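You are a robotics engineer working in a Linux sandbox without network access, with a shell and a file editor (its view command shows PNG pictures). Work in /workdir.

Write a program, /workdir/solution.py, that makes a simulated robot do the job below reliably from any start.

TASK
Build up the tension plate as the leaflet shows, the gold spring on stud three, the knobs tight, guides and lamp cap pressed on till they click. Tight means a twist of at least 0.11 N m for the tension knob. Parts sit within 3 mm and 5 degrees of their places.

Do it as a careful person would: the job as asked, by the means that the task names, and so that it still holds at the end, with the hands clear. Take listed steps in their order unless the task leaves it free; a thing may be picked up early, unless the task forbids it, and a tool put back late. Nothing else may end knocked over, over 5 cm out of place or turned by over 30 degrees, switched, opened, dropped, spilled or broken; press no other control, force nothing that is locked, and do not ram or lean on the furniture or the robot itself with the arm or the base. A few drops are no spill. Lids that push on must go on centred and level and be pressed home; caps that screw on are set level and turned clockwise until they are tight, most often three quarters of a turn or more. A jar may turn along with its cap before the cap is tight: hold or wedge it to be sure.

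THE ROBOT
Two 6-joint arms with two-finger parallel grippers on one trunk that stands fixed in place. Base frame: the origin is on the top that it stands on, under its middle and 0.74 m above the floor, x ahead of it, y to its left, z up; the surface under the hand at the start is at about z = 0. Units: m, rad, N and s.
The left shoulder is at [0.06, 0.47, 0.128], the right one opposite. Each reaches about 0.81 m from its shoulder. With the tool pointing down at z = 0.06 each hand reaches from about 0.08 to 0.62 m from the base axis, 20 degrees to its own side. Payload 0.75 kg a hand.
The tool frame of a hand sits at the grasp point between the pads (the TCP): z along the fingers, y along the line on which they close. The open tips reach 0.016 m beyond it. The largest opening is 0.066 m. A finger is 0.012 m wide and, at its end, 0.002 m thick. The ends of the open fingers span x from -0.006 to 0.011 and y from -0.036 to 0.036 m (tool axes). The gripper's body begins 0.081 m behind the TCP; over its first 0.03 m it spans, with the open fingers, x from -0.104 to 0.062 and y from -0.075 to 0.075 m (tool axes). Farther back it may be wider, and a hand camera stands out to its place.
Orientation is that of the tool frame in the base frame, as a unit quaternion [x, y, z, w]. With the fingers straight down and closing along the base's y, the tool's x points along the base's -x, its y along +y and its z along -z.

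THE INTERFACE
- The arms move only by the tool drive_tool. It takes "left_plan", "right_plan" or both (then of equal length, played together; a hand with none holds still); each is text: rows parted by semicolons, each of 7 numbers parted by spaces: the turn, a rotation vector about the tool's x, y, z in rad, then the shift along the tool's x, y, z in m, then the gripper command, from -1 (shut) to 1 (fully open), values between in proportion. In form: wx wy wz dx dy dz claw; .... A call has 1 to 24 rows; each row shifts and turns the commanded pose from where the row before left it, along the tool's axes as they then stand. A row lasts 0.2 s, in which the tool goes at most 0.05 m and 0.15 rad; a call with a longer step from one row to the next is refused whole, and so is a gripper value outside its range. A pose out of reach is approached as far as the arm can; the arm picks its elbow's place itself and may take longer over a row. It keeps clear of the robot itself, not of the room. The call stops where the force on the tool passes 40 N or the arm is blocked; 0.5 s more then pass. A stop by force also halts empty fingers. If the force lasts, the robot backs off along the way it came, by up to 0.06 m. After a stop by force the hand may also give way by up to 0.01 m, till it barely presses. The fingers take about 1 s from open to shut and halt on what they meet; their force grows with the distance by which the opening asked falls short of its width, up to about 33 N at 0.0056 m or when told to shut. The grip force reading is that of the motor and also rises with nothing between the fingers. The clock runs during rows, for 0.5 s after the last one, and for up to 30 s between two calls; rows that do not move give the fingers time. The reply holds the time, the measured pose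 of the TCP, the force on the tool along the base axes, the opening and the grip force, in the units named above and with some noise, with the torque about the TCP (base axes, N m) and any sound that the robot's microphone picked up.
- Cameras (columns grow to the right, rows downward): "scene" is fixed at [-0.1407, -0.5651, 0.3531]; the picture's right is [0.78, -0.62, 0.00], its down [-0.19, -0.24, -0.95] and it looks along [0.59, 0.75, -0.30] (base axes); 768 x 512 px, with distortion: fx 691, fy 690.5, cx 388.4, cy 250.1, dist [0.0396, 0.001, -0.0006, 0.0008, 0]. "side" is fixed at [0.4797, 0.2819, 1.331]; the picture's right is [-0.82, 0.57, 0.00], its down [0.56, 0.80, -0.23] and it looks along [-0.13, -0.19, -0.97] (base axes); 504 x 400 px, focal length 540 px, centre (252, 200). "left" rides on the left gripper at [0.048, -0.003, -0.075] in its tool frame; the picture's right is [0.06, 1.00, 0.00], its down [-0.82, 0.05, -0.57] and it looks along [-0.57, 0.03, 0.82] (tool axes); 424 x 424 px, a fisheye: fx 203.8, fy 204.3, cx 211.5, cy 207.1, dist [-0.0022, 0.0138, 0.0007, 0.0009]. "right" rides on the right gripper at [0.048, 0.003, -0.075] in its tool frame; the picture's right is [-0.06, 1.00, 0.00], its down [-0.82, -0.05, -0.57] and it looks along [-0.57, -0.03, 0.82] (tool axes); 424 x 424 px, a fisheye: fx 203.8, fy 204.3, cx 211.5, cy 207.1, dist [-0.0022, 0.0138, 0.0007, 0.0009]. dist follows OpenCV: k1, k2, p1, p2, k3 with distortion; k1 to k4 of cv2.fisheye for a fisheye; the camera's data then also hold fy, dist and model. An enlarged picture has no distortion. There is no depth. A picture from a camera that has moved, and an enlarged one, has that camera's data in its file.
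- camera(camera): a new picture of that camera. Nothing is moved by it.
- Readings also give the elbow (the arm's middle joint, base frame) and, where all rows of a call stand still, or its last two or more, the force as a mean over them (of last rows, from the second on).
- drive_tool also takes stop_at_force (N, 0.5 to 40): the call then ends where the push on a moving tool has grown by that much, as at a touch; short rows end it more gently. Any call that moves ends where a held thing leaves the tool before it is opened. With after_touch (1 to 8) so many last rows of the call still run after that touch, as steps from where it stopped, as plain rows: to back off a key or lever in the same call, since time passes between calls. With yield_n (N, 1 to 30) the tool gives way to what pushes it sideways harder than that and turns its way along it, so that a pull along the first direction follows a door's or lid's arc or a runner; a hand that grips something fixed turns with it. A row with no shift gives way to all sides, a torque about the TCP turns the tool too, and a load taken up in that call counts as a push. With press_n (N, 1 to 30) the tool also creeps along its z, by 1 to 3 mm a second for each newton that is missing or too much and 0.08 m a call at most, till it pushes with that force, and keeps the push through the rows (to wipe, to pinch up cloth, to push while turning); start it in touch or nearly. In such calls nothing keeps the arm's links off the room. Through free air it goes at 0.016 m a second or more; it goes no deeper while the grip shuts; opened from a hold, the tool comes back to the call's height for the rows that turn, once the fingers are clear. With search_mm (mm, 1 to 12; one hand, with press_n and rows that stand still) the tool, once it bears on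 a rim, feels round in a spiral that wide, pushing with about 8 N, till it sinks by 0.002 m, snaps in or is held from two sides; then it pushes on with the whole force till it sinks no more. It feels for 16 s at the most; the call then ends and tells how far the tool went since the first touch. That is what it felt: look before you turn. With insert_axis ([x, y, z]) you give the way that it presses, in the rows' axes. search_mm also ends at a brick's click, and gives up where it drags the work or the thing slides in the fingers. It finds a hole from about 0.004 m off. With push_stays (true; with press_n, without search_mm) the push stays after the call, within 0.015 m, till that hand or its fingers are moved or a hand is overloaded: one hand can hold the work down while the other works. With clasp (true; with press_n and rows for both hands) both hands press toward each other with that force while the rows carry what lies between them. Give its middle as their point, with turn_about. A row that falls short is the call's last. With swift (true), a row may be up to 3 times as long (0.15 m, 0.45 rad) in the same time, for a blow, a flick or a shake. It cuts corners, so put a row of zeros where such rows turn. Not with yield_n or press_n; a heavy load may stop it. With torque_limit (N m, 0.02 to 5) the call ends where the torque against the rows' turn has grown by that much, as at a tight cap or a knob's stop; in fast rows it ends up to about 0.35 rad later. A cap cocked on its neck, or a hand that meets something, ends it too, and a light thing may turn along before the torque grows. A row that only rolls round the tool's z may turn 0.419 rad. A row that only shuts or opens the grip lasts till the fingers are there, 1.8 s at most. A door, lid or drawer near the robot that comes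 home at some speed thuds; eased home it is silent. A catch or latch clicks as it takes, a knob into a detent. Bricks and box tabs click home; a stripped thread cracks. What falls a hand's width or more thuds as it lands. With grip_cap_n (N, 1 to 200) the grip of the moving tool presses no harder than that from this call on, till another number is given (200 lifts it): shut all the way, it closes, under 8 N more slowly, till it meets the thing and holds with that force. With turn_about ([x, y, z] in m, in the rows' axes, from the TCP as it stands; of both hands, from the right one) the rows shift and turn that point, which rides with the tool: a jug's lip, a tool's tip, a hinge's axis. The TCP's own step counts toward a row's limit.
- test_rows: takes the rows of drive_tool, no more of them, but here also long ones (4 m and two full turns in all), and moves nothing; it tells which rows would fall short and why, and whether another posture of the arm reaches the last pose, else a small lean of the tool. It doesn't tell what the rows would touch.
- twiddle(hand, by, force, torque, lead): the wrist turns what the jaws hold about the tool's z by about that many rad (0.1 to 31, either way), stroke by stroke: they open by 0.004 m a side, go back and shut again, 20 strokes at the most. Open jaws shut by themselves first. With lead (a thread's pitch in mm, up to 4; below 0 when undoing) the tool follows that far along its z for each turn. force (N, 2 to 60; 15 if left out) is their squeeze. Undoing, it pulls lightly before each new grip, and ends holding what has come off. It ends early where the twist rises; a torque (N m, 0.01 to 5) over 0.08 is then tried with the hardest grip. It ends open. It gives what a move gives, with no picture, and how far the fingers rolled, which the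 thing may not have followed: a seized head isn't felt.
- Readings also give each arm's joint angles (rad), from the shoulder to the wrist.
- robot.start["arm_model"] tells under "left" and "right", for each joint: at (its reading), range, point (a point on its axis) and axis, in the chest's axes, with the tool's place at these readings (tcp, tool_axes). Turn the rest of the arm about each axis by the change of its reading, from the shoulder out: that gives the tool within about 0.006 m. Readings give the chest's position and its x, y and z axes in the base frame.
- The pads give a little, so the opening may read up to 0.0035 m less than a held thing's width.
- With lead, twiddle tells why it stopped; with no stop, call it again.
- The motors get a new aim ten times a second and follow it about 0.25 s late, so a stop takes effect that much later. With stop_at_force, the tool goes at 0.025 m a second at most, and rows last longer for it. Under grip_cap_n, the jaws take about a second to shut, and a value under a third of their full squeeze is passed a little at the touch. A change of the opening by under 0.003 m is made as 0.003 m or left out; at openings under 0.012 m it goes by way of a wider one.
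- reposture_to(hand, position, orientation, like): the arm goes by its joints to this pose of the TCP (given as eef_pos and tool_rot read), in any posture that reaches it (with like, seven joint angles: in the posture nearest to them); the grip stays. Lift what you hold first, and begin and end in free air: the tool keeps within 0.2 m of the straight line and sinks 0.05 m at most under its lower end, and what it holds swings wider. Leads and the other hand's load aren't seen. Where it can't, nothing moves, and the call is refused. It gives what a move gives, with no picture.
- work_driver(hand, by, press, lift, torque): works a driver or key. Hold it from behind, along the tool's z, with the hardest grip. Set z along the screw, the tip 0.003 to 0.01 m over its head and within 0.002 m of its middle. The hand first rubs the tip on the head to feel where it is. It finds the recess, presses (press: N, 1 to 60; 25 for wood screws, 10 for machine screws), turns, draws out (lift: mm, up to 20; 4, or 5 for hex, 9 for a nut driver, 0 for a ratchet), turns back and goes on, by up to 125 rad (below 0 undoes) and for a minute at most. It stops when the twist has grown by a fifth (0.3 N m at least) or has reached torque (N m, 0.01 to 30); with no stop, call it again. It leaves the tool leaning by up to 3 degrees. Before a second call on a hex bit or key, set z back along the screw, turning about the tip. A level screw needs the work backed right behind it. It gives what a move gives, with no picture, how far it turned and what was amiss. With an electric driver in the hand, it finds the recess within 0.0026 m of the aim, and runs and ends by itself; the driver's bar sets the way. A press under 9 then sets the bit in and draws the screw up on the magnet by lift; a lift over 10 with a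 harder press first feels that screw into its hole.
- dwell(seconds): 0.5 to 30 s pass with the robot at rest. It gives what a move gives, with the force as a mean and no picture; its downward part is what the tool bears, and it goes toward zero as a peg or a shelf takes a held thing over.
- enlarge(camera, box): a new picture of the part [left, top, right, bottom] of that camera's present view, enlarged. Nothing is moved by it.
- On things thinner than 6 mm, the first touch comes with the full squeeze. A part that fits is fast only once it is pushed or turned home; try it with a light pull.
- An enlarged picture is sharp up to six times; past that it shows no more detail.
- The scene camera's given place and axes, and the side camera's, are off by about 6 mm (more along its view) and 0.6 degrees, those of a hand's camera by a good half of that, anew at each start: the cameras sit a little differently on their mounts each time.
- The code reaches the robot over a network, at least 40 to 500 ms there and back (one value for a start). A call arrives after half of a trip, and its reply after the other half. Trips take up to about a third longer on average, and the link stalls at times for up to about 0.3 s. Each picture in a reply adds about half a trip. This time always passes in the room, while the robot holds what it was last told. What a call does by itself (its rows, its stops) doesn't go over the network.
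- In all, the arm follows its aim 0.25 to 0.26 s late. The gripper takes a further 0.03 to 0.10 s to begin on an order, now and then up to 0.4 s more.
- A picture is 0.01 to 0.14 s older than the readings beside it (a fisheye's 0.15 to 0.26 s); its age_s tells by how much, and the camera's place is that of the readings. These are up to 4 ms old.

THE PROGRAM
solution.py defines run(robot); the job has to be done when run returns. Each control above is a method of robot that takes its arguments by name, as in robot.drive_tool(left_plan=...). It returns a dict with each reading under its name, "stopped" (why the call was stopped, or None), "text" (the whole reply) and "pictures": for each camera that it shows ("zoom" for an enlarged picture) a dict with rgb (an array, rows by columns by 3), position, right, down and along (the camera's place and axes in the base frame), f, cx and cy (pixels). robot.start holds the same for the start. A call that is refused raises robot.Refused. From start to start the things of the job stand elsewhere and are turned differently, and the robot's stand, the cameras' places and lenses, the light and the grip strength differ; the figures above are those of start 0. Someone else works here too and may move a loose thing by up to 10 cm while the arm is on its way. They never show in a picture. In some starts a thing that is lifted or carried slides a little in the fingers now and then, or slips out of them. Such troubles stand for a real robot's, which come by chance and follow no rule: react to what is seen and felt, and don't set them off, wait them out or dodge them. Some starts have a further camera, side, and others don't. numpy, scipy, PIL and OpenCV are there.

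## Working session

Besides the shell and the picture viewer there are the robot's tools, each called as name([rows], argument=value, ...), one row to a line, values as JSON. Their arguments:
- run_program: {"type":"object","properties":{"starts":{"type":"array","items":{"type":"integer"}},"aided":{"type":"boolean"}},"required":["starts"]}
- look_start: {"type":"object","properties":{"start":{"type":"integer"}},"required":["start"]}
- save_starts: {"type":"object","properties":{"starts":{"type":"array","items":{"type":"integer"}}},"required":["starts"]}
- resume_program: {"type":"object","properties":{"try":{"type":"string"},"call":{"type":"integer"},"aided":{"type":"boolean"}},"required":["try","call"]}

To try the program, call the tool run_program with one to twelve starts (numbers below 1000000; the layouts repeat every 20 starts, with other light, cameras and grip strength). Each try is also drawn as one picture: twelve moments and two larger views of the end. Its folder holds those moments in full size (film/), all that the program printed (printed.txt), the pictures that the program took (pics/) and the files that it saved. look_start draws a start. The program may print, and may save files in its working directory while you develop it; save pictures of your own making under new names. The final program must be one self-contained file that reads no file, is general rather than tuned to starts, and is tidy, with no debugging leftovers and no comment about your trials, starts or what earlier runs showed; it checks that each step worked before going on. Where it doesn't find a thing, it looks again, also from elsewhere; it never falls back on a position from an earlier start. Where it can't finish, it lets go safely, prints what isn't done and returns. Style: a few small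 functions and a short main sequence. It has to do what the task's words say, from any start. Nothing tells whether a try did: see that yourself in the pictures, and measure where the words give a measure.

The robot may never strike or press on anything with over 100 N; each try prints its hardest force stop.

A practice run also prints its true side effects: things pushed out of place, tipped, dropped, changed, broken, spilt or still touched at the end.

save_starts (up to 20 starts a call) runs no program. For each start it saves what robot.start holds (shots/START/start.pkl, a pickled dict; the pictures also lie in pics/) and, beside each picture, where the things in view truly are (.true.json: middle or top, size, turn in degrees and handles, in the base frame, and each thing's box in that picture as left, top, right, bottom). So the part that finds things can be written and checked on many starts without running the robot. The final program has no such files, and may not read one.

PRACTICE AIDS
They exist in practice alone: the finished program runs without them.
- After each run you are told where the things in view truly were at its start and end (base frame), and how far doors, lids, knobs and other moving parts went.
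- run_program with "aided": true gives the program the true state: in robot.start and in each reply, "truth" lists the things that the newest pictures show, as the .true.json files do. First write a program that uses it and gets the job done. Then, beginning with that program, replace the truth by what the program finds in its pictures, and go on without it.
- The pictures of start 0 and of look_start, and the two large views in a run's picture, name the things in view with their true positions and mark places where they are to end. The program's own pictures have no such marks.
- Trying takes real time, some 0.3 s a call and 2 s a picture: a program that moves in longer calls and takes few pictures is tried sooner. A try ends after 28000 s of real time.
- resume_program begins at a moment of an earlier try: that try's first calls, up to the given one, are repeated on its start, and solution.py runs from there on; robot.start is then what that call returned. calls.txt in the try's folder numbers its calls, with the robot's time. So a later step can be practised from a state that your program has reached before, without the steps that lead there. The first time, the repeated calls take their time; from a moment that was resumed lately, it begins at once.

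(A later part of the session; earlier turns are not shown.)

run_program(starts=[321,323,324,327,328,331,332,334,335,336,338,339])

```text
start 321: the program ran to its end; ended at 2813 s after 1433 calls; force stops 0; side effects: none; picture: runs/036_start321/film.png
truly, at the start (base frame, m): tension plate middle [0.383, 0.142, 0.039], turned -176.0 degrees; felt washer middle [0.29, 0.385, 0.027], turned -1.0 degrees; tension disc middle [0.36, 0.383, 0.029], turned -1.0 degrees; spring seat middle [0.43, 0.382, 0.029], turned -1.0 degrees; spring middle [0.351, -0.211, 0.03], turned -1.0 degrees; felt washer middle [0.289, 0.323, 0.027], turned -1.0 degrees; tension disc middle [0.359, 0.321, 0.029], turned -1.0 degrees; spring seat middle [0.429, 0.32, 0.029], turned -1.0 degrees; spring middle [0.353, -0.087, 0.03], turned -1.0 degrees; felt washer middle [0.288, 0.261, 0.027], turned -1.0 degrees; tension disc middle [0.358, 0.259, 0.029], turned -1.0 degrees; spring seat middle [0.428, 0.258, 0.029], turned -1.0 degrees; spring middle [0.352, -0.149, 0.03], turned -1.0 degrees; tension knob middle [0.423, -0.088, 0.031], turned -1.0 degrees; thread guide middle [0.209, 0.021, 0.012], turned 125.0 degrees; tension knob middle [0.422, -0.15, 0.031], turned -1.0 degrees
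truly, at the end (base frame, m): tension plate middle [0.384, 0.141, 0.039], turned -177.0 degrees; felt washer middle [0.331, 0.12, 0.032], turned -132.0 degrees; tension disc middle [0.331, 0.12, 0.038], turned 153.0 degrees; spring seat middle [0.331, 0.12, 0.046], turned 137.0 degrees; spring middle [0.396, 0.124, 0.053], turned -89.0 degrees; felt washer middle [0.397, 0.123, 0.032], turned -101.0 degrees; tension disc middle [0.397, 0.123, 0.038], turned 92.0 degrees; spring seat middle [0.397, 0.124, 0.046], turned -86.0 degrees; spring middle [0.463, 0.127, 0.053], turned -27.0 degrees; felt washer middle [0.463, 0.127, 0.032], turned 47.0 degrees; tension disc middle [0.462, 0.128, 0.038], turned -86.0 degrees; spring seat middle [0.462, 0.128, 0.046], turned -72.0 degrees; spring middle [0.33, 0.119, 0.053], turned -133.0 degrees; tension knob middle [0.463, 0.128, 0.071], turned -104.0 degrees; thread guide middle [0.46, 0.181, 0.034], turned -87.0 degrees; tension knob middle [0.397, 0.124, 0.071], turned 57.0 degrees
done: felt washer on stud 1
done: felt washer on stud 2
done: felt washer on stud 3
done: tension disc on stud 1
done: tension disc on stud 2
done: tension disc on stud 3
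done: spring seat on stud 1
done: spring seat on stud 2
done: spring seat on stud 3
done: silver spring on stud 1
done: silver spring on stud 2
done: gold spring on stud 3
done: tension knob on stud 1
done: tension knob on stud 2
done: tension knob on stud 3
done: thread guide in hole 1
done: thread guide in hole 2
done: thread guide in hole 3
done: lamp cap

start 323: the program ran to its end; ended at 2902 s after 1468 calls; force stops 0; side effects: none; picture: runs/036_start323/film.png
truly, at the start (base frame, m): tension plate middle [0.202, 0.036, 0.037], turned 176.0 degrees; felt washer middle [0.252, 0.293, 0.027], turned 2.0 degrees; tension disc middle [0.322, 0.295, 0.029], turned 2.0 degrees; spring seat middle [0.392, 0.297, 0.029], turned 2.0 degrees; spring middle [0.339, -0.299, 0.03], turned 2.0 degrees; felt washer middle [0.254, 0.231, 0.027], turned 2.0 degrees; tension disc middle [0.324, 0.233, 0.029], turned 2.0 degrees; spring seat middle [0.394, 0.235, 0.029], turned 2.0 degrees; spring middle [0.335, -0.175, 0.03], turned 2.0 degrees; felt washer middle [0.255, 0.169, 0.027], turned 2.0 degrees; tension disc middle [0.325, 0.171, 0.029], turned 2.0 degrees; spring seat middle [0.395, 0.173, 0.029], turned 2.0 degrees; spring middle [0.337, -0.237, 0.03], turned 2.0 degrees; tension knob middle [0.405, -0.173, 0.031], turned 2.0 degrees; thread guide middle [0.199, -0.16, 0.013], turned -103.0 degrees; tension knob middle [0.407, -0.235, 0.031], turned 2.0 degrees
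truly, at the end (base frame, m): tension plate middle [0.2, 0.04, 0.037], turned 175.0 degrees; felt washer middle [0.145, 0.026, 0.03], turned 147.0 degrees; tension disc middle [0.145, 0.026, 0.036], turned -141.0 degrees; spring seat middle [0.145, 0.026, 0.044], turned -140.0 degrees; spring middle [0.21, 0.02, 0.052], turned 72.0 degrees; felt washer middle [0.211, 0.021, 0.031], turned -33.0 degrees; tension disc middle [0.211, 0.021, 0.037], turned -76.0 degrees; spring seat middle [0.21, 0.021, 0.045], turned -36.0 degrees; spring middle [0.276, 0.014, 0.053], turned 117.0 degrees; felt washer middle [0.277, 0.015, 0.032], turned 28.0 degrees; tension disc middle [0.277, 0.015, 0.038], turned 134.0 degrees; spring seat middle [0.277, 0.015, 0.046], turned 26.0 degrees; spring middle [0.144, 0.026, 0.051], turned -138.0 degrees; tension knob middle [0.276, 0.015, 0.071], turned 81.0 degrees; thread guide middle [0.215, 0.075, 0.033], turned 85.0 degrees; tension knob middle [0.21, 0.021, 0.07], turned 79.0 degrees
done: felt washer on stud 1
done: felt washer on stud 2
done: felt washer on stud 3
done: tension disc on stud 1
done: tension disc on stud 2
done: tension disc on stud 3
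done: spring seat on stud 1
done: spring seat on stud 2
done: spring seat on stud 3
done: silver spring on stud 1
silver spring on stud 2: a part slipped out of the right hand
silver spring on stud 2: a part slipped out of the right hand
done: silver spring on stud 2
done: gold spring on stud 3
done: tension knob on stud 1
done: tension knob on stud 2
done: tension knob on stud 3
done: thread guide in hole 1
done: thread guide in hole 2
done: thread guide in hole 3
done: lamp cap

start 324: the program ran to its end; ended at 582 s after 233 calls; force stops 0; side effects: none; picture: runs/036_start324/film.png
truly, at the start (base frame, m): tension plate middle [0.355, 0.126, 0.039], turned -5.0 degrees; felt washer middle [0.279, 0.387, 0.027], turned -1.0 degrees; tension disc middle [0.349, 0.386, 0.029], turned -1.0 degrees; spring seat middle [0.419, 0.385, 0.029], turned -1.0 degrees; spring middle [0.34, -0.208, 0.03], turned -1.0 degrees; felt washer middle [0.278, 0.325, 0.027], turned -1.0 degrees; tension disc middle [0.348, 0.324, 0.029], turned -1.0 degrees; spring seat middle [0.418, 0.323, 0.029], turned -1.0 degrees; spring middle [0.342, -0.084, 0.03], turned -1.0 degrees; felt washer middle [0.277, 0.263, 0.027], turned -1.0 degrees; tension disc middle [0.347, 0.262, 0.029], turned -1.0 degrees; spring seat middle [0.417, 0.261, 0.029], turned -1.0 degrees; spring middle [0.341, -0.146, 0.03], turned -1.0 degrees; tension knob middle [0.412, -0.085, 0.031], turned -1.0 degrees; thread guide middle [0.499, -0.185, 0.012], turned 129.0 degrees; tension knob middle [0.411, -0.147, 0.031], turned -1.0 degrees
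truly, at the end (base frame, m): tension plate middle [0.355, 0.126, 0.039], turned -5.0 degrees; felt washer middle [0.279, 0.387, 0.027], turned -1.0 degrees; tension disc middle [0.349, 0.386, 0.029], turned -1.0 degrees; spring seat middle [0.419, 0.385, 0.029], turned -1.0 degrees; spring middle [0.34, -0.208, 0.03], turned -1.0 degrees; felt washer middle [0.278, 0.325, 0.027], turned -1.0 degrees; tension disc middle [0.348, 0.324, 0.029], turned -1.0 degrees; spring seat middle [0.418, 0.323, 0.029], turned -1.0 degrees; spring middle [0.342, -0.084, 0.03], turned -1.0 degrees; felt washer middle [0.277, 0.263, 0.027], turned -1.0 degrees; tension disc middle [0.347, 0.262, 0.029], turned -1.0 degrees; spring seat middle [0.417, 0.261, 0.029], turned -1.0 degrees; spring middle [0.341, -0.146, 0.03], turned -1.0 degrees; tension knob middle [0.412, -0.085, 0.031], turned -1.0 degrees; thread guide middle [0.499, -0.185, 0.012], turned 129.0 degrees; tension knob middle [0.411, -0.147, 0.031], turned -1.0 degrees
looking round: a pose is out of the right arm's reach
looking round: a pose is out of the right arm's reach
looking round: a pose is out of the right arm's reach
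NOT DONE: felt washer on stud 1
NOT DONE: felt washer on stud 2
NOT DONE: felt washer on stud 3
NOT DONE: tension disc on stud 1
NOT DONE: tension disc on stud 2
NOT DONE: tension disc on stud 3
NOT DONE: spring seat on stud 1
NOT DONE: spring seat on stud 2
NOT DONE: spring seat on stud 3
NOT DONE: silver spring on stud 1
NOT DONE: silver spring on stud 2
NOT DONE: gold spring on stud 3
NOT DONE: tension knob on stud 1
NOT DONE: tension knob on stud 2
NOT DONE: tension knob on stud 3
NOT DONE: thread guide in hole 1
NOT DONE: thread guide in hole 2
NOT DONE: thread guide in hole 3
NOT DONE: lamp cap

start 327: the program ran to its end; ended at 3078 s after 1478 calls; force stops 0; side effects: none; picture: runs/036_start327/film.png
truly, at the start (base frame, m): tension plate middle [0.396, 0.079, 0.039], turned 179.0 degrees; felt washer middle [0.287, 0.416, 0.027], turned -2.0 degrees; tension disc middle [0.357, 0.413, 0.029], turned -2.0 degrees; spring seat middle [0.427, 0.411, 0.029], turned -2.0 degrees; spring middle [0.335, -0.18, 0.03], turned -2.0 degrees; felt washer middle [0.285, 0.354, 0.027], turned -2.0 degrees; tension disc middle [0.355, 0.351, 0.029], turned -2.0 degrees; spring seat middle [0.425, 0.349, 0.029], turned -2.0 degrees; spring middle [0.34, -0.056, 0.03], turned -2.0 degrees; felt washer middle [0.283, 0.292, 0.027], turned -2.0 degrees; tension disc middle [0.353, 0.289, 0.029], turned -2.0 degrees; spring seat middle [0.423, 0.287, 0.029], turned -2.0 degrees; spring middle [0.338, -0.118, 0.03], turned -2.0 degrees; tension knob middle [0.41, -0.059, 0.031], turned -2.0 degrees; thread guide middle [0.496, -0.143, 0.013], turned 131.0 degrees; tension knob middle [0.408, -0.121, 0.031], turned -2.0 degrees
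truly, at the end (base frame, m): tension plate middle [0.394, 0.081, 0.039], turned 178.0 degrees; felt washer middle [0.339, 0.065, 0.032], turned -155.0 degrees; tension disc middle [0.339, 0.065, 0.038], turned 50.0 degrees; spring seat middle [0.339, 0.065, 0.046], turned 122.0 degrees; spring middle [0.405, 0.062, 0.053], turned -48.0 degrees; felt washer middle [0.405, 0.063, 0.032], turned -94.0 degrees; tension disc middle [0.405, 0.063, 0.038], turned -134.0 degrees; spring seat middle [0.405, 0.062, 0.046], turned -86.0 degrees; spring middle [0.472, 0.06, 0.053], turned -58.0 degrees; felt washer middle [0.47, 0.06, 0.032], turned -107.0 degrees; tension disc middle [0.471, 0.06, 0.038], turned -113.0 degrees; spring seat middle [0.47, 0.06, 0.046], turned -112.0 degrees; spring middle [0.339, 0.066, 0.053], turned 98.0 degrees; tension knob middle [0.471, 0.06, 0.071], turned -63.0 degrees; thread guide middle [0.341, 0.119, 0.034], turned -91.0 degrees; tension knob middle [0.405, 0.063, 0.071], turned 88.0 degrees
done: felt washer on stud 1
done: felt washer on stud 2
done: felt washer on stud 3
done: tension disc on stud 1
done: tension disc on stud 2
tension disc on stud 3: a part slipped out of the left hand
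done: tension disc on stud 3
done: spring seat on stud 1
done: spring seat on stud 2
done: spring seat on stud 3
done: silver spring on stud 1
done: silver spring on stud 2
done: gold spring on stud 3
done: tension knob on stud 1
done: tension knob on stud 2
done: tension knob on stud 3
thread guide in hole 1: a part slipped out of the left hand
done: thread guide in hole 1
done: thread guide in hole 2
done: thread guide in hole 3
done: lamp cap

start 328: the program ran to its end; ended at 2948 s after 1513 calls; force stops 0; side effects: none; picture: runs/036_start328/film.png
truly, at the start (base frame, m): tension plate middle [0.378, 0.013, 0.039], turned 72.0 degrees; felt washer middle [0.279, 0.316, 0.027], turned 0.0 degrees; tension disc middle [0.349, 0.316, 0.029], turned 0.0 degrees; spring seat middle [0.419, 0.317, 0.029], turned 0.0 degrees; spring middle [0.351, -0.278, 0.03], turned 0.0 degrees; felt washer middle [0.279, 0.254, 0.027], turned 0.0 degrees; tension disc middle [0.349, 0.254, 0.029], turned 0.0 degrees; spring seat middle [0.419, 0.255, 0.029], turned 0.0 degrees; spring middle [0.351, -0.154, 0.03], turned 0.0 degrees; felt washer middle [0.279, 0.192, 0.027], turned 0.0 degrees; tension disc middle [0.349, 0.192, 0.029], turned 0.0 degrees; spring seat middle [0.419, 0.193, 0.029], turned 0.0 degrees; spring middle [0.351, -0.216, 0.03], turned 0.0 degrees; tension knob middle [0.421, -0.153, 0.031], turned 0.0 degrees; thread guide middle [0.239, -0.342, 0.006], turned -78.0 degrees; tension knob middle [0.421, -0.215, 0.031], turned 0.0 degrees
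truly, at the end (base frame, m): tension plate middle [0.374, 0.015, 0.039], turned 72.0 degrees; felt washer middle [0.374, 0.072, 0.032], turned 27.0 degrees; tension disc middle [0.373, 0.072, 0.038], turned 26.0 degrees; spring seat middle [0.374, 0.072, 0.046], turned -78.0 degrees; spring middle [0.353, 0.011, 0.053], turned -1.0 degrees; felt washer middle [0.353, 0.01, 0.032], turned -33.0 degrees; tension disc middle [0.354, 0.01, 0.038], turned -77.0 degrees; spring seat middle [0.353, 0.01, 0.046], turned -126.0 degrees; spring middle [0.333, -0.054, 0.053], turned -18.0 degrees; tension disc middle [0.333, -0.053, 0.038], turned -65.0 degrees; spring seat middle [0.333, -0.053, 0.046], turned -140.0 degrees; spring middle [0.374, 0.073, 0.053], turned -17.0 degrees; tension knob middle [0.333, -0.053, 0.071], turned 158.0 degrees; thread guide middle [0.405, -0.007, 0.034], turned -61.0 degrees; tension knob middle [0.353, 0.009, 0.071], turned -58.0 degrees; thread guide middle [0.384, -0.07, 0.034], turned -118.0 degrees
done: felt washer on stud 1
done: felt washer on stud 2
done: felt washer on stud 3
done: tension disc on stud 1
done: tension disc on stud 2
done: tension disc on stud 3
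done: spring seat on stud 1
done: spring seat on stud 2
done: spring seat on stud 3
done: silver spring on stud 1
done: silver spring on stud 2
done: gold spring on stud 3
done: tension knob on stud 1
done: tension knob on stud 2
done: tension knob on stud 3
thread guide in hole 1: the thread guide is no longer where it was
done: thread guide in hole 1
thread guide in hole 2: the fingers did not get round the thread guide
done: thread guide in hole 2
done: thread guide in hole 3
done: lamp cap

start 331: the program ran to its end; ended at 3363 s after 1434 calls; force stops 0; side effects: none; picture: runs/036_start331/film.png
truly, at the start (base frame, m): tension plate middle [0.345, 0.2, 0.039], turned -90.0 degrees; felt washer middle [0.285, 0.497, 0.027], turned 0.0 degrees; tension disc middle [0.355, 0.497, 0.029], turned 0.0 degrees; spring seat middle [0.425, 0.497, 0.029], turned 0.0 degrees; spring middle [0.355, -0.097, 0.03], turned 0.0 degrees; felt washer middle [0.285, 0.435, 0.027], turned 0.0 degrees; tension disc middle [0.355, 0.435, 0.029], turned 0.0 degrees; spring seat middle [0.425, 0.435, 0.029], turned 0.0 degrees; spring middle [0.355, 0.027, 0.03], turned 0.0 degrees; felt washer middle [0.285, 0.373, 0.027], turned 0.0 degrees; tension disc middle [0.355, 0.373, 0.029], turned 0.0 degrees; spring seat middle [0.425, 0.373, 0.029], turned 0.0 degrees; spring middle [0.355, -0.035, 0.03], turned 0.0 degrees; tension knob middle [0.425, 0.027, 0.031], turned 0.0 degrees; thread guide middle [0.498, 0.179, 0.012], turned 169.0 degrees; tension knob middle [0.425, -0.035, 0.031], turned 0.0 degrees
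truly, at the end (base frame, m): tension plate middle [0.343, 0.201, 0.039], turned -90.0 degrees; felt washer middle [0.361, 0.147, 0.032], turned -146.0 degrees; tension disc middle [0.361, 0.146, 0.038], turned -152.0 degrees; spring seat middle [0.361, 0.147, 0.046], turned -169.0 degrees; spring middle [0.362, 0.214, 0.053], turned 44.0 degrees; felt washer middle [0.361, 0.213, 0.032], turned 28.0 degrees; tension disc middle [0.361, 0.213, 0.038], turned -44.0 degrees; spring seat middle [0.362, 0.213, 0.046], turned 162.0 degrees; spring middle [0.363, 0.278, 0.053], turned -108.0 degrees; felt washer middle [0.362, 0.279, 0.032], turned 120.0 degrees; tension disc middle [0.362, 0.279, 0.038], turned -43.0 degrees; spring seat middle [0.362, 0.279, 0.046], turned 121.0 degrees; spring middle [0.36, 0.146, 0.053], turned -124.0 degrees; tension knob middle [0.362, 0.279, 0.071], turned 30.0 degrees; thread guide middle [0.308, 0.279, 0.034], turned 164.0 degrees; tension knob middle [0.361, 0.213, 0.071], turned 83.0 degrees
done: felt washer on stud 1
done: felt washer on stud 2
done: felt washer on stud 3
done: tension disc on stud 1
done: tension disc on stud 2
done: tension disc on stud 3
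done: spring seat on stud 1
done: spring seat on stud 2
done: spring seat on stud 3
done: silver spring on stud 1
done: silver spring on stud 2
done: gold spring on stud 3
done: tension knob on stud 1
done: tension knob on stud 2
done: tension knob on stud 3
thread guide in hole 1: the thread guide is no longer where it was
done: thread guide in hole 1
done: thread guide in hole 2
done: thread guide in hole 3
done: lamp cap

start 332: the program ran to its end; ended at 2930 s after 1542 calls; force stops 0; side effects: none; picture: runs/036_start332/film.png
truly, at the start (base frame, m): tension plate middle [0.321, 0.142, 0.039], turned 9.0 degrees; felt washer middle [0.26, 0.392, 0.027], turned 3.0 degrees; tension disc middle [0.33, 0.396, 0.029], turned 3.0 degrees; spring seat middle [0.4, 0.399, 0.029], turned 3.0 degrees; spring middle [0.359, -0.197, 0.03], turned 3.0 degrees; felt washer middle [0.263, 0.33, 0.027], turned 3.0 degrees; tension disc middle [0.333, 0.334, 0.029], turned 3.0 degrees; spring seat middle [0.403, 0.337, 0.029], turned 3.0 degrees; spring middle [0.353, -0.074, 0.03], turned 3.0 degrees; felt washer middle [0.266, 0.268, 0.027], turned 3.0 degrees; tension disc middle [0.336, 0.272, 0.029], turned 3.0 degrees; spring seat middle [0.406, 0.275, 0.029], turned 3.0 degrees; spring middle [0.356, -0.136, 0.03], turned 3.0 degrees; tension knob middle [0.423, -0.07, 0.031], turned 3.0 degrees; thread guide middle [0.504, 0.087, 0.013], turned 38.0 degrees; tension knob middle [0.426, -0.132, 0.031], turned 3.0 degrees
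truly, at the end (base frame, m): tension plate middle [0.32, 0.145, 0.039], turned 10.0 degrees; felt washer middle [0.37, 0.172, 0.032], turned -18.0 degrees; tension disc middle [0.37, 0.172, 0.038], turned -34.0 degrees; spring seat middle [0.37, 0.172, 0.046], turned -35.0 degrees; spring middle [0.305, 0.16, 0.053], turned -166.0 degrees; felt washer middle [0.305, 0.161, 0.032], turned 102.0 degrees; tension disc middle [0.305, 0.161, 0.038], turned -122.0 degrees; spring seat middle [0.305, 0.161, 0.046], turned 86.0 degrees; spring middle [0.239, 0.151, 0.053], turned 132.0 degrees; felt washer middle [0.24, 0.149, 0.032], turned -117.0 degrees; tension disc middle [0.239, 0.15, 0.038], turned -161.0 degrees; spring seat middle [0.24, 0.15, 0.046], turned -138.0 degrees; spring middle [0.37, 0.172, 0.053], turned 127.0 degrees; tension knob middle [0.24, 0.15, 0.071], turned -155.0 degrees; thread guide middle [0.379, 0.118, 0.034], turned 115.0 degrees; tension knob middle [0.305, 0.16, 0.071], turned -69.0 degrees
felt washer on stud 1: a part slipped out of the left hand
done: felt washer on stud 1
done: felt washer on stud 2
done: felt washer on stud 3
done: tension disc on stud 1
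done: tension disc on stud 2
done: tension disc on stud 3
done: spring seat on stud 1
done: spring seat on stud 2
done: spring seat on stud 3
done: silver spring on stud 1
done: silver spring on stud 2
done: gold spring on stud 3
done: tension knob on stud 1
done: tension knob on stud 2
done: tension knob on stud 3
done: thread guide in hole 1
done: thread guide in hole 2
done: thread guide in hole 3
done: lamp cap

start 334: the program ran to its end; ended at 3062 s after 1431 calls; force stops 0; side effects: none; picture: runs/036_start334/film.png
truly, at the start (base frame, m): tension plate middle [0.345, 0.1, 0.039], turned -90.0 degrees; felt washer middle [0.285, 0.397, 0.027], turned 0.0 degrees; tension disc middle [0.355, 0.397, 0.029], turned 0.0 degrees; spring seat middle [0.425, 0.397, 0.029], turned 0.0 degrees; spring middle [0.355, -0.197, 0.03], turned 0.0 degrees; felt washer middle [0.285, 0.335, 0.027], turned 0.0 degrees; tension disc middle [0.355, 0.335, 0.029], turned 0.0 degrees; spring seat middle [0.425, 0.335, 0.029], turned 0.0 degrees; spring middle [0.355, -0.073, 0.03], turned 0.0 degrees; felt washer middle [0.285, 0.273, 0.027], turned 0.0 degrees; tension disc middle [0.355, 0.273, 0.029], turned 0.0 degrees; spring seat middle [0.425, 0.273, 0.029], turned 0.0 degrees; spring middle [0.355, -0.135, 0.03], turned 0.0 degrees; tension knob middle [0.425, -0.073, 0.031], turned 0.0 degrees; thread guide middle [0.499, 0.137, 0.012], turned -129.0 degrees; tension knob middle [0.425, -0.135, 0.031], turned 0.0 degrees
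truly, at the end (base frame, m): tension plate middle [0.355, 0.122, 0.039], turned -91.0 degrees; felt washer middle [0.373, 0.068, 0.032], turned -152.0 degrees; tension disc middle [0.372, 0.069, 0.038], turned -148.0 degrees; spring seat middle [0.372, 0.068, 0.046], turned -135.0 degrees; spring middle [0.374, 0.134, 0.053], turned -180.0 degrees; felt washer middle [0.373, 0.135, 0.032], turned 21.0 degrees; tension disc middle [0.374, 0.135, 0.038], turned 43.0 degrees; spring seat middle [0.373, 0.134, 0.046], turned -16.0 degrees; spring middle [0.373, 0.201, 0.053], turned -135.0 degrees; felt washer middle [0.374, 0.201, 0.032], turned 135.0 degrees; tension disc middle [0.374, 0.2, 0.038], turned 134.0 degrees; spring seat middle [0.374, 0.2, 0.046], turned 134.0 degrees; spring middle [0.372, 0.069, 0.053], turned 29.0 degrees; tension knob middle [0.374, 0.2, 0.071], turned 102.0 degrees; thread guide middle [0.32, 0.201, 0.034], turned -31.0 degrees; tension knob middle [0.373, 0.134, 0.071], turned 163.0 degrees
done: felt washer on stud 1
done: felt washer on stud 2
done: felt washer on stud 3
done: tension disc on stud 1
done: tension disc on stud 2
done: tension disc on stud 3
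done: spring seat on stud 1
done: spring seat on stud 2
done: spring seat on stud 3
done: silver spring on stud 1
done: silver spring on stud 2
done: gold spring on stud 3
tension knob on stud 1: the knob is not on its stud
done: tension knob on stud 1
done: tension knob on stud 2
done: tension knob on stud 3
done: thread guide in hole 1
done: thread guide in hole 2
done: thread guide in hole 3
done: lamp cap

start 335: the program ran to its end; ended at 2859 s after 1393 calls; force stops 0; side effects: none; picture: runs/036_start335/film.png
truly, at the start (base frame, m): tension plate middle [0.341, 0.105, 0.039], turned -90.0 degrees; felt washer middle [0.282, 0.402, 0.027], turned 0.0 degrees; tension disc middle [0.352, 0.402, 0.029], turned 0.0 degrees; spring seat middle [0.422, 0.401, 0.029], turned 0.0 degrees; spring middle [0.349, -0.192, 0.03], turned 0.0 degrees; felt washer middle [0.282, 0.34, 0.027], turned 0.0 degrees; tension disc middle [0.352, 0.34, 0.029], turned 0.0 degrees; spring seat middle [0.422, 0.339, 0.029], turned 0.0 degrees; spring middle [0.35, -0.068, 0.03], turned 0.0 degrees; felt washer middle [0.281, 0.278, 0.027], turned 0.0 degrees; tension disc middle [0.351, 0.278, 0.029], turned 0.0 degrees; spring seat middle [0.421, 0.277, 0.029], turned 0.0 degrees; spring middle [0.349, -0.13, 0.03], turned 0.0 degrees; tension knob middle [0.42, -0.069, 0.031], turned 0.0 degrees; thread guide middle [0.287, -0.251, 0.008], turned -10.0 degrees; tension knob middle [0.419, -0.131, 0.031], turned 0.0 degrees
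truly, at the end (base frame, m): tension plate middle [0.336, 0.108, 0.039], turned -90.0 degrees; felt washer middle [0.355, 0.054, 0.032], turned -135.0 degrees; tension disc middle [0.355, 0.053, 0.038], turned -134.0 degrees; spring seat middle [0.355, 0.053, 0.046], turned -29.0 degrees; spring middle [0.353, 0.12, 0.053], turned -135.0 degrees; felt washer middle [0.354, 0.12, 0.032], turned 45.0 degrees; tension disc middle [0.354, 0.12, 0.038], turned 1.0 degrees; spring seat middle [0.354, 0.12, 0.046], turned -60.0 degrees; spring middle [0.353, 0.186, 0.053], turned -132.0 degrees; felt washer middle [0.354, 0.186, 0.032], turned -120.0 degrees; tension disc middle [0.354, 0.186, 0.038], turned -119.0 degrees; spring seat middle [0.354, 0.186, 0.046], turned 16.0 degrees; spring middle [0.355, 0.055, 0.053], turned 74.0 degrees; tension knob middle [0.354, 0.186, 0.071], turned 41.0 degrees; thread guide middle [0.3, 0.054, 0.034], turned -138.0 degrees; tension knob middle [0.354, 0.12, 0.071], turned -42.0 degrees
done: felt washer on stud 1
done: felt washer on stud 2
done: felt washer on stud 3
done: tension disc on stud 1
done: tension disc on stud 2
done: tension disc on stud 3
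done: spring seat on stud 1
done: spring seat on stud 2
done: spring seat on stud 3
done: silver spring on stud 1
done: silver spring on stud 2
done: gold spring on stud 3
done: tension knob on stud 1
done: tension knob on stud 2
done: tension knob on stud 3
done: thread guide in hole 1
done: thread guide in hole 2
done: thread guide in hole 3
done: lamp cap

start 336: the program ran to its end; ended at 2668 s after 1419 calls; force stops 0; side effects: none; picture: runs/036_start336/film.png
truly, at the start (base frame, m): tension plate middle [0.18, 0.161, 0.037], turned 4.0 degrees; felt washer middle [0.264, 0.486, 0.027], turned 2.0 degrees; tension disc middle [0.334, 0.488, 0.029], turned 2.0 degrees; spring seat middle [0.404, 0.49, 0.029], turned 2.0 degrees; spring middle [0.35, -0.106, 0.03], turned 2.0 degrees; felt washer middle [0.266, 0.424, 0.027], turned 2.0 degrees; tension disc middle [0.336, 0.426, 0.029], turned 2.0 degrees; spring seat middle [0.406, 0.428, 0.029], turned 2.0 degrees; spring middle [0.347, 0.018, 0.03], turned 2.0 degrees; felt washer middle [0.267, 0.362, 0.027], turned 2.0 degrees; tension disc middle [0.337, 0.364, 0.029], turned 2.0 degrees; spring seat middle [0.407, 0.366, 0.029], turned 2.0 degrees; spring middle [0.349, -0.044, 0.03], turned 2.0 degrees; tension knob middle [0.417, 0.02, 0.031], turned 2.0 degrees; thread guide middle [0.497, 0.089, 0.013], turned 59.0 degrees; tension knob middle [0.419, -0.042, 0.031], turned 2.0 degrees
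truly, at the end (base frame, m): tension plate middle [0.176, 0.167, 0.037], turned 3.0 degrees; felt washer middle [0.229, 0.188, 0.032], turned 7.0 degrees; tension disc middle [0.228, 0.188, 0.038], turned -56.0 degrees; spring seat middle [0.228, 0.188, 0.046], turned 4.0 degrees; spring middle [0.163, 0.185, 0.05], turned -145.0 degrees; felt washer middle [0.163, 0.184, 0.029], turned 138.0 degrees; tension disc middle [0.162, 0.184, 0.035], turned 111.0 degrees; spring seat middle [0.163, 0.184, 0.043], turned 141.0 degrees; spring middle [0.097, 0.18, 0.048], turned -101.0 degrees; felt washer middle [0.097, 0.181, 0.027], turned -27.0 degrees; tension disc middle [0.097, 0.181, 0.033], turned -170.0 degrees; spring seat middle [0.097, 0.18, 0.041], turned -131.0 degrees; spring middle [0.227, 0.187, 0.053], turned -54.0 degrees; tension knob middle [0.096, 0.18, 0.066], turned -117.0 degrees; thread guide middle [0.166, 0.13, 0.032], turned 111.0 degrees; tension knob middle [0.162, 0.184, 0.069], turned -89.0 degrees
done: felt washer on stud 1
done: felt washer on stud 2
done: felt washer on stud 3
done: tension disc on stud 1
done: tension disc on stud 2
done: tension disc on stud 3
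done: spring seat on stud 1
done: spring seat on stud 2
done: spring seat on stud 3
done: silver spring on stud 1
done: silver spring on stud 2
done: gold spring on stud 3
done: tension knob on stud 1
done: tension knob on stud 2
done: tension knob on stud 3
done: thread guide in hole 1
done: thread guide in hole 2
done: thread guide in hole 3
done: lamp cap

start 338: the program ran to its end; ended at 2613 s after 1327 calls; force stops 0; side effects: none; picture: runs/036_start338/film.png
truly, at the start (base frame, m): tension plate middle [0.329, 0.216, 0.039], turned -90.0 degrees; felt washer middle [0.269, 0.513, 0.027], turned 0.0 degrees; tension disc middle [0.339, 0.513, 0.029], turned 0.0 degrees; spring seat middle [0.409, 0.513, 0.029], turned 0.0 degrees; spring middle [0.339, -0.081, 0.03], turned 0.0 degrees; felt washer middle [0.269, 0.451, 0.027], turned 0.0 degrees; tension disc middle [0.339, 0.451, 0.029], turned 0.0 degrees; spring seat middle [0.409, 0.451, 0.029], turned 0.0 degrees; spring middle [0.339, 0.043, 0.03], turned 0.0 degrees; felt washer middle [0.269, 0.389, 0.027], turned 0.0 degrees; tension disc middle [0.339, 0.389, 0.029], turned 0.0 degrees; spring seat middle [0.409, 0.389, 0.029], turned 0.0 degrees; spring middle [0.339, -0.019, 0.03], turned 0.0 degrees; tension knob middle [0.409, 0.043, 0.031], turned 0.0 degrees; thread guide middle [0.421, 0.111, 0.013], turned 96.0 degrees; tension knob middle [0.409, -0.019, 0.031], turned 0.0 degrees
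truly, at the end (base frame, m): tension plate middle [0.327, 0.218, 0.039], turned -89.0 degrees; felt washer middle [0.346, 0.164, 0.032], turned -165.0 degrees; tension disc middle [0.346, 0.164, 0.038], turned -164.0 degrees; spring seat middle [0.345, 0.164, 0.046], turned -148.0 degrees; spring middle [0.344, 0.231, 0.053], turned 166.0 degrees; felt washer middle [0.345, 0.23, 0.032], turned 151.0 degrees; tension disc middle [0.345, 0.23, 0.038], turned -43.0 degrees; spring seat middle [0.344, 0.23, 0.046], turned 149.0 degrees; spring middle [0.344, 0.296, 0.053], turned 137.0 degrees; felt washer middle [0.344, 0.296, 0.032], turned 137.0 degrees; tension disc middle [0.344, 0.296, 0.038], turned 91.0 degrees; spring seat middle [0.344, 0.296, 0.046], turned 122.0 degrees; spring middle [0.345, 0.163, 0.053], turned -43.0 degrees; tension knob middle [0.344, 0.296, 0.071], turned 33.0 degrees; thread guide middle [0.29, 0.295, 0.035], turned 0.0 degrees; tension knob middle [0.345, 0.23, 0.071], turned 73.0 degrees
done: felt washer on stud 1
done: felt washer on stud 2
done: felt washer on stud 3
done: tension disc on stud 1
done: tension disc on stud 2
done: tension disc on stud 3
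done: spring seat on stud 1
done: spring seat on stud 2
done: spring seat on stud 3
done: silver spring on stud 1
done: silver spring on stud 2
done: gold spring on stud 3
done: tension knob on stud 1
done: tension knob on stud 2
done: tension knob on stud 3
done: thread guide in hole 1
done: thread guide in hole 2
done: thread guide in hole 3
done: lamp cap

start 339: the program ran to its end; ended at 2764 s after 1349 calls; force stops 0; side effects: none; picture: runs/036_start339/film.png
truly, at the start (base frame, m): tension plate middle [0.367, 0.161, 0.039], turned -174.0 degrees; felt washer middle [0.289, 0.509, 0.027], turned 0.0 degrees; tension disc middle [0.359, 0.508, 0.029], turned 0.0 degrees; spring seat middle [0.429, 0.508, 0.029], turned 0.0 degrees; spring middle [0.358, -0.086, 0.03], turned 0.0 degrees; felt washer middle [0.289, 0.447, 0.027], turned 0.0 degrees; tension disc middle [0.359, 0.446, 0.029], turned 0.0 degrees; spring seat middle [0.429, 0.446, 0.029], turned 0.0 degrees; spring middle [0.358, 0.038, 0.03], turned 0.0 degrees; felt washer middle [0.289, 0.385, 0.027], turned 0.0 degrees; tension disc middle [0.359, 0.384, 0.029], turned 0.0 degrees; spring seat middle [0.429, 0.384, 0.029], turned 0.0 degrees; spring middle [0.358, -0.024, 0.03], turned 0.0 degrees; tension knob middle [0.428, 0.038, 0.031], turned 0.0 degrees; thread guide middle [0.515, 0.219, 0.013], turned 44.0 degrees; tension knob middle [0.428, -0.024, 0.031], turned 0.0 degrees
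truly, at the end (base frame, m): tension plate middle [0.364, 0.168, 0.039], turned -172.0 degrees; felt washer middle [0.314, 0.143, 0.032], turned 110.0 degrees; tension disc middle [0.313, 0.143, 0.038], turned 126.0 degrees; spring seat middle [0.313, 0.142, 0.046], turned 123.0 degrees; spring middle [0.379, 0.152, 0.053], turned -2.0 degrees; felt washer middle [0.378, 0.151, 0.032], turned -131.0 degrees; tension disc middle [0.379, 0.152, 0.038], turned -126.0 degrees; spring seat middle [0.378, 0.152, 0.046], turned 65.0 degrees; spring middle [0.445, 0.16, 0.053], turned 163.0 degrees; felt washer middle [0.444, 0.161, 0.032], turned -103.0 degrees; tension disc middle [0.444, 0.161, 0.038], turned -124.0 degrees; spring seat middle [0.444, 0.161, 0.046], turned 23.0 degrees; spring middle [0.315, 0.142, 0.053], turned -15.0 degrees; tension knob middle [0.444, 0.16, 0.071], turned 121.0 degrees; thread guide middle [0.437, 0.214, 0.034], turned -104.0 degrees; tension knob middle [0.379, 0.151, 0.071], turned 94.0 degrees
done: felt washer on stud 1
done: felt washer on stud 2
done: felt washer on stud 3
done: tension disc on stud 1
done: tension disc on stud 2
done: tension disc on stud 3
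done: spring seat on stud 1
done: spring seat on stud 2
done: spring seat on stud 3
done: silver spring on stud 1
done: silver spring on stud 2
done: gold spring on stud 3
done: tension knob on stud 1
done: tension knob on stud 2
done: tension knob on stud 3
done: thread guide in hole 1
done: thread guide in hole 2
done: thread guide in hole 3
done: lamp cap
```

```bash
cd /workdir; cat runs/036_start324/dbg.txt | cut -c1-250; cat dev/d_calib.py; cat dev/c_fit.py
```

```text
[77 190] TROUBLE looking round a pose is out of the right arm's reach 
[154 378] TROUBLE looking round a pose is out of the right arm's reach 
[230 570] TROUBLE looking round a pose is out of the right arm's reach 
[233 582] DONE; next felt washer on stud 1 real 414 cpu 30
# ---------------------------------------------------------------- calibration

STATIONS = [(.27, .45, .21, 0), (.41, .45, .21, -.2), (.41, .26, .21, -.2), (.39, .08, .21, -.2), (.31, .12, .23, -.1),
            (.24, .07, .22, .15), (.15, .22, .21, .1), (.27, .26, .21, .1)]


def sweep(arm, aside=0.):
    """Pictures of this arm's half of the bench, taken this far aside from the usual places.
    The camera's mount is measured on the way if it is not yet known."""
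    views, nudges, arm.claw = [], [], 1.
    for x, y, z, pitch in STATIONS:
        arm.travel(hanging([x - abs(aside) / 2, (y + aside) * arm.sign, z], 10 * aside * arm.sign, pitch))
        views.append(arm.look())
        if arm.mount is arm.given_mount and x < .4 and len(nudges) < 3:
            nudges += measure_mount(arm)
    if nudges:
        arm.mount = nudge(arm.given_mount, np.mean(nudges, axis=0))
    return views


def viewpoints(arm, plate):
    """Postures from which the arm's camera sees the whole plate past its fingers."""
    rng, found = np.random.default_rng(0), []
    for _ in range(30000):
        lean = np.r_[rng.normal(0, .35, 2), 0]
        p = plate[:3, 3] * [1, 1, 0] + rng.uniform([-.2, -.3, .14], [.1, .3, .26])
        T = turned(hanging(p, rng.uniform(-np.pi, np.pi)), lean, p)
        P = carry(inv(T @ arm.mount) @ plate, RIM[::8])
        u, v = (project(arm.lens, P) - [arm.lens['cx'], arm.lens['cy']]).T
        clear = (np.hypot(u, v) < 185) & ((v < -42) | (np.abs(u) < 45))
        if carry(T, BODY)[:, 2].min() > .125 and clear.mean() > .9 and np.linalg.norm(lean) < .7 and P[:, 2].mean() < .33 and room_around(T) > .035:
            q = arm.posture(T)
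            if q is not None and np.linalg.norm(arm.wrist(T)) < .59:
                found.append(q)
            if len(found) == 60:
                break
    return found


class Calibration:
    """Joint offsets and camera mounts of both arms and the plate's pose, fitted to views of the plate."""
    ARM = np.array([.05] * 6 + [.0004, .0004, .001] + [.007] * 3)
    SPREAD = np.r_[ARM, ARM, .05, .05, .003, .02, .02, .3]

    def __init__(self, arms, plate):
        self.arms, self.first_plate, self.plate = arms, plate, plate
        self.mounts = [arm.mount for arm in arms]
        self.x, self.information, self.sights = np.zeros(30), np.diag(self.SPREAD ** -2.), []

    def parts(self, x, arm):
        k = self.arms.index(arm)
        mount = nudge(frame(p=GRIP), x[12 * k + 6:12 * k + 12]) @ frame(p=-GRIP) @ self.mounts[k]
        return x[12 * k:12 * k + 6], mount, nudge(self.first_plate, x[24:])

    def predict(self, x, arm, read):
        offset, mount, plate = self.parts(x, arm)
        return inv(arm.fk(read + offset) @ mount) @ plate

    def doubt(self, arm, read):
        """Covariance of the plate's pose as this arm would see it."""
        T = self.predict(self.x, arm, read)
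        J = np.array([gap(T, self.predict(self.x + 1e-6 * e, arm, read)) / 1e-6 for e in np.eye(30)]).T
        return J @ np.linalg.solve(self.information, J.T)

    def misses(self, x):
        return [weight @ gap(T, self.predict(x, arm, read)) for arm, read, T, weight in self.sights]

    def add(self, view):
        """Take in a view if it shows all four sides of the plate."""
        _, guess = search_plate(view, self.plate[:3, 3], .06, heading(self.plate) + np.arange(-.2, .21, .04))
        for start in (self.plate, guess):
            T, doubt, sides = fit_plate(view, start)
            if sides.min() > .4 and sides.mean() > .7:
                break
        else:
            return False
        noise = .5 * doubt + spread(.0002, .001)
        self.sights.append((view.arm, view.read, T, np.linalg.cholesky(np.linalg.inv(noise)).T))
        view.arm.white = np.median(view.sample(project(view.lens, carry(T, .9 * RIM))), axis=0)
        trust = np.ones(len(self.sights))
        for _ in range(3):
            self.x, self.information = solve(
                lambda x: np.r_[(np.array(self.misses(x)) * trust[:, None]).ravel(), x / self.SPREAD], self.x, 1)
            trust = 1 / np.sqrt(1 + np.square(self.misses(self.x)).sum(1) / 30)
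        for arm in self.arms:
            arm.offset, arm.mount, self.plate = self.parts(self.x, arm)
        return True

    def extend(self, arm, count=8):
        """Look at the plate from the postures in which the arm is known least."""
        options, noise = viewpoints(arm, self.plate), spread(.0003, .002)
        while count and options:
            gain = [np.linalg.slogdet(self.doubt(arm, q - arm.offset) + noise)[1] for q in options]
            arm.travel(arm.fk(options.pop(int(np.argmax(gain)))))
            count -= self.add(arm.look(carry(self.plate, RIM), 25))
        if count or np.median(np.square(self.misses(self.x)).sum(1)) > 60:
            raise Trouble('the plate could not be seen well enough to calibrate')


def find_plate(bench, views):
    """The plate's rough pose from the view that shows it best. If none shows all of it, it is looked at anew."""
    for attempt in range(6):
        found = [(*search_plate(view, [.3, .05], .36, np.arange(0, np.pi, .06)), view) for view in views]
        found.sort(key=lambda f: -f[0])
        for score, plate, view in found:
            T, _, sides = fit_plate(view, plate)
            if score > .35 and sides.min() > .3:
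                P = view.eye @ right_way_round(view, T)
                return frame(rot(UP * heading(P)), [P[0, 3], P[1, 3], PLATE_TOP])
        arm, views = bench.use(bench.arms[attempt % 2]), []
        for q in viewpoints(arm, found[0][1])[attempt::20]:
            arm.travel(arm.fk(q))
            views.append(arm.look())
        views.append(found[0][2])
    raise Trouble('the plate was not found')
# ---------------------------------------------------------------- fitting shapes to pictures

def edge_normals(view, T, points, tangents):
    uv = project(view.lens, carry(T, points))
    along = unit(project(view.lens, carry(T, points + 1e-5 * tangents)) - uv)
    return uv, np.c_[-along[:, 1], along[:, 0]]


def fit_edges(view, T, edges, strength, doubt, windows, swell=.1):
    """Refine the camera-frame pose T of a shape on the edges seen near its outline.

    edges(T) gives outline points and tangents, strength(inner, outer) rates a colour step, doubt is the
    covariance of T and swell how many pixels too large or small the shape may look. Returns the pose,
    its covariance and, for each outline point, whether an edge lies on it."""
    start, x, prior = T, np.zeros(7), np.linalg.cholesky(np.linalg.inv(doubt)).T
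    for window in windows:
        points, tangents = edges(T)
        uv, normals = edge_normals(view, T, points, tangents)
        s = np.arange(-window - 2, window + 2.01, .5)
        across = uv[:, None] + (s[None, :, None] + x[6]) * normals[:, None]
        colours = np.mean([view.sample(across + t * normals[:, None, ::-1] * [1, -1]) for t in range(-2, 3)], axis=0)
        rating = strength(colours[:, :-4], colours[:, 4:])
        best = np.clip((rating * (1 - .3 * (s[2:-2] / window) ** 2)).argmax(1), 1, len(s) - 6)
        a, m, c = (rating[np.arange(len(best)), best + k] for k in (-1, 0, 1))
        reach = x[6] + s[best + 2] + .25 * np.clip((a - c) / np.minimum(a - 2 * m + c, -1e-6), -2, 2)
        found = (m > 1) & (m >= np.maximum(a, c)) & view.shows(carry(T, points))
        seen = uv + normals * reach[:, None]

        def miss(x):
            return ((project(view.lens, carry(nudge(start, x), points)) - seen) * normals).sum(1) + x[6]

        for scale in (window / 2, window / 4, window / 6, window / 6):
            weight = found / np.sqrt(1 + (miss(x) / scale) ** 2) / (window / 3)
            x, information = solve(lambda x: np.r_[miss(x) * weight, prior @ x[:6], x[6] / swell], x, 1)
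        T = nudge(start, x)
    return T, np.linalg.inv(information)[:6, :6], found & (np.abs(miss(x)) < windows[-1] / 3)


def finger_edges(opening):
    """The end and the far edge of both pads, in the tool frame."""
    points, tangents, t = [], [], np.linspace(.15, .85, 14)[:, None]
    for side in (-1, 1):
        y = side * (opening / 2 - .0001)
        corners = np.array([[.0083, y, .016], [-.0015, y, .016], [-.0049, y + side * .0009, .006]])
        for a, b in zip(corners, corners[1:]):
            points.append(a + (b - a) * t)
            tangents.append(np.tile(side * (b - a), (len(t), 1)))
    return np.vstack(points), unit(np.vstack(tangents))


def finger_step(inner, outer):
    return np.log((outer.max(-1) + 10) / (inner.max(-1) + 10)) / .15


def measure_mount(arm):
    """The nudges of the given mount to where the hand's camera truly sits: one if it sees its fingertips clearly."""
    points, tangents = finger_edges(arm.reading('opening'))
    view, T = arm.look(carry(arm.pose, points), 20), inv(arm.given_mount)
    normals = 4 * edge_normals(view, T, points, tangents)[1]
    shifts = np.mgrid[-10:11, -10:11, -20:21:2].reshape(3, -1).T * .001
    uv = project(view.lens, carry(T, points) + shifts[:, None])
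    score = np.clip(finger_step(view.sample(uv - normals), view.sample(uv + normals)), 0, 5).mean(1)
    doubt, roll = spread(.005, 1e-5), .012 * unit(arm.given_mount[:3, 3] - GRIP)
    doubt[3:, 3:] += np.outer(roll, roll)
    T, _, on = fit_edges(view, frame(p=shifts[score.argmax()]) @ T, lambda _: (points, tangents), finger_step, doubt, (8, 6, 4, 2, 2))
    return [gap(arm.given_mount, inv(T))] * bool(on.reshape(4, -1).mean(1).min() > .6)


# ---------------------------------------------------------------- the plate

PLATE_TOP, PLATE_HALF = .030, np.array([.115, .06])
STUDS = np.array([[-.078, .018, 0], [-.012, .018, 0], [.054, .018, 0]])
HOLES = np.array([[-.078, -.036, 0], [-.012, -.036, 0], [.054, -.036, 0]])
LAMP = np.array([.096, -.032, 0])
STUD_HEIGHT = .042
SIDES = np.array([[1, 0, 0], [0, 1, 0], [-1, 0, 0], [0, -1, 0]])


def plate_outline():
    corners = np.array([[-1, -1, 0], [1, -1, 0], [1, 1, 0], [-1, 1, 0], [-1, -1, 0]]) * [*PLATE_HALF, 0]
    points, tangents = [], []
    for a, b in zip(corners, corners[1:]):
        steps = np.arange(.005, np.linalg.norm(b - a) - .004, .003)[:, None]
        points.append(a + unit(b - a) * steps)
        tangents.append(np.tile(unit(b - a), (len(steps), 1)))
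    return np.vstack(points), np.vstack(tangents)


RIM, RIM_ALONG = plate_outline()


def plate_step(inner, outer):
    pale = (inner[..., 2] > .66 * inner[..., 0]) & (inner[..., 2] > 60)
    return (inner[..., 2] - outer[..., 2]) / 8 * (pale & (outer.max(-1) > .3 * inner.max(-1)))


def search_plate(view, centre, span, yaws):
    """The best score and place for a pale rectangle of the plate's size on darker wood."""
    grid = np.arange(-span - .15, span + .15, .003)
    rgb, valid = view.plan(frame(p=[*centre[:2], PLATE_TOP]), grid, grid)
    pale = np.clip((rgb[..., 2] / (rgb[..., 0] + 1) - .7) / .08, -1, 1) * (valid & (rgb.max(2) > 55))
    X, Y = np.meshgrid(*[np.arange(-47, 48) * .003] * 2)
    best = (-1, 0, 0, 0)
    for yaw in yaws:
        out = np.maximum(np.abs(X * np.cos(yaw) + Y * np.sin(yaw)) - PLATE_HALF[0],
                         np.abs(Y * np.cos(yaw) - X * np.sin(yaw)) - PLATE_HALF[1])
        inner, outer = (out < 0) * (1 + 2. * (out > -.012)), (out > 0) & (out < .014)
        pattern = (.6 * inner / inner.sum() - .4 * outer / outer.sum()).astype(np.float32)
        _, score, _, (i, j) = cv2.minMaxLoc(cv2.matchTemplate(pale.astype(np.float32), pattern, cv2.TM_CCORR))
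        best = max(best, (score, centre[0] + grid[i + 47], centre[1] + grid[j + 47], yaw))
    return best[0], frame(rot(UP * best[3]), [best[1], best[2], PLATE_TOP])


def fit_plate(view, plate, doubt=spread((.02, .02, .01), .07), windows=(12, 12, 8, 5, 3, 2, 1.5, 1.5)):
    """The plate's camera-frame pose, its covariance and the share of each side that was seen."""
    T, doubt, on = fit_edges(view, inv(view.eye) @ plate, lambda _: (RIM, RIM_ALONG), plate_step, doubt, windows)
    return T, doubt, np.array([on[RIM_ALONG @ d > .5].mean() for d in SIDES])


def right_way_round(view, T):
    """T or its half turn, whichever has the dark holes and lamp stub where they belong."""
    marks = np.vstack([HOLES, LAMP, LAMP + UP * .005])
    options = [T, T @ frame(rot(UP * np.pi))]
    return min(options, key=lambda T: view.sample(project(view.lens, carry(T, marks))).mean())


def heading(T):
    return np.arctan2(T[1, 0], T[0, 0])


def rim_in_view(arm, plate, poses):
    """For each tool pose, the share of the plate's long and short sides that its camera sees past the fingers."""
    P = np.array([carry(inv(T @ arm.mount) @ plate, RIM) for T in poses])
    u, v = np.moveaxis(project(arm.lens, P) - [arm.lens['cx'], arm.lens['cy']], -1, 0)
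    seen = (np.hypot(u, v) < 195) & (v < -10)
    sides = np.array([seen[:, RIM_ALONG @ d > .5].mean(1) for d in SIDES])
    return np.minimum(sides[::2].max(0), sides[1::2].max(0))
```

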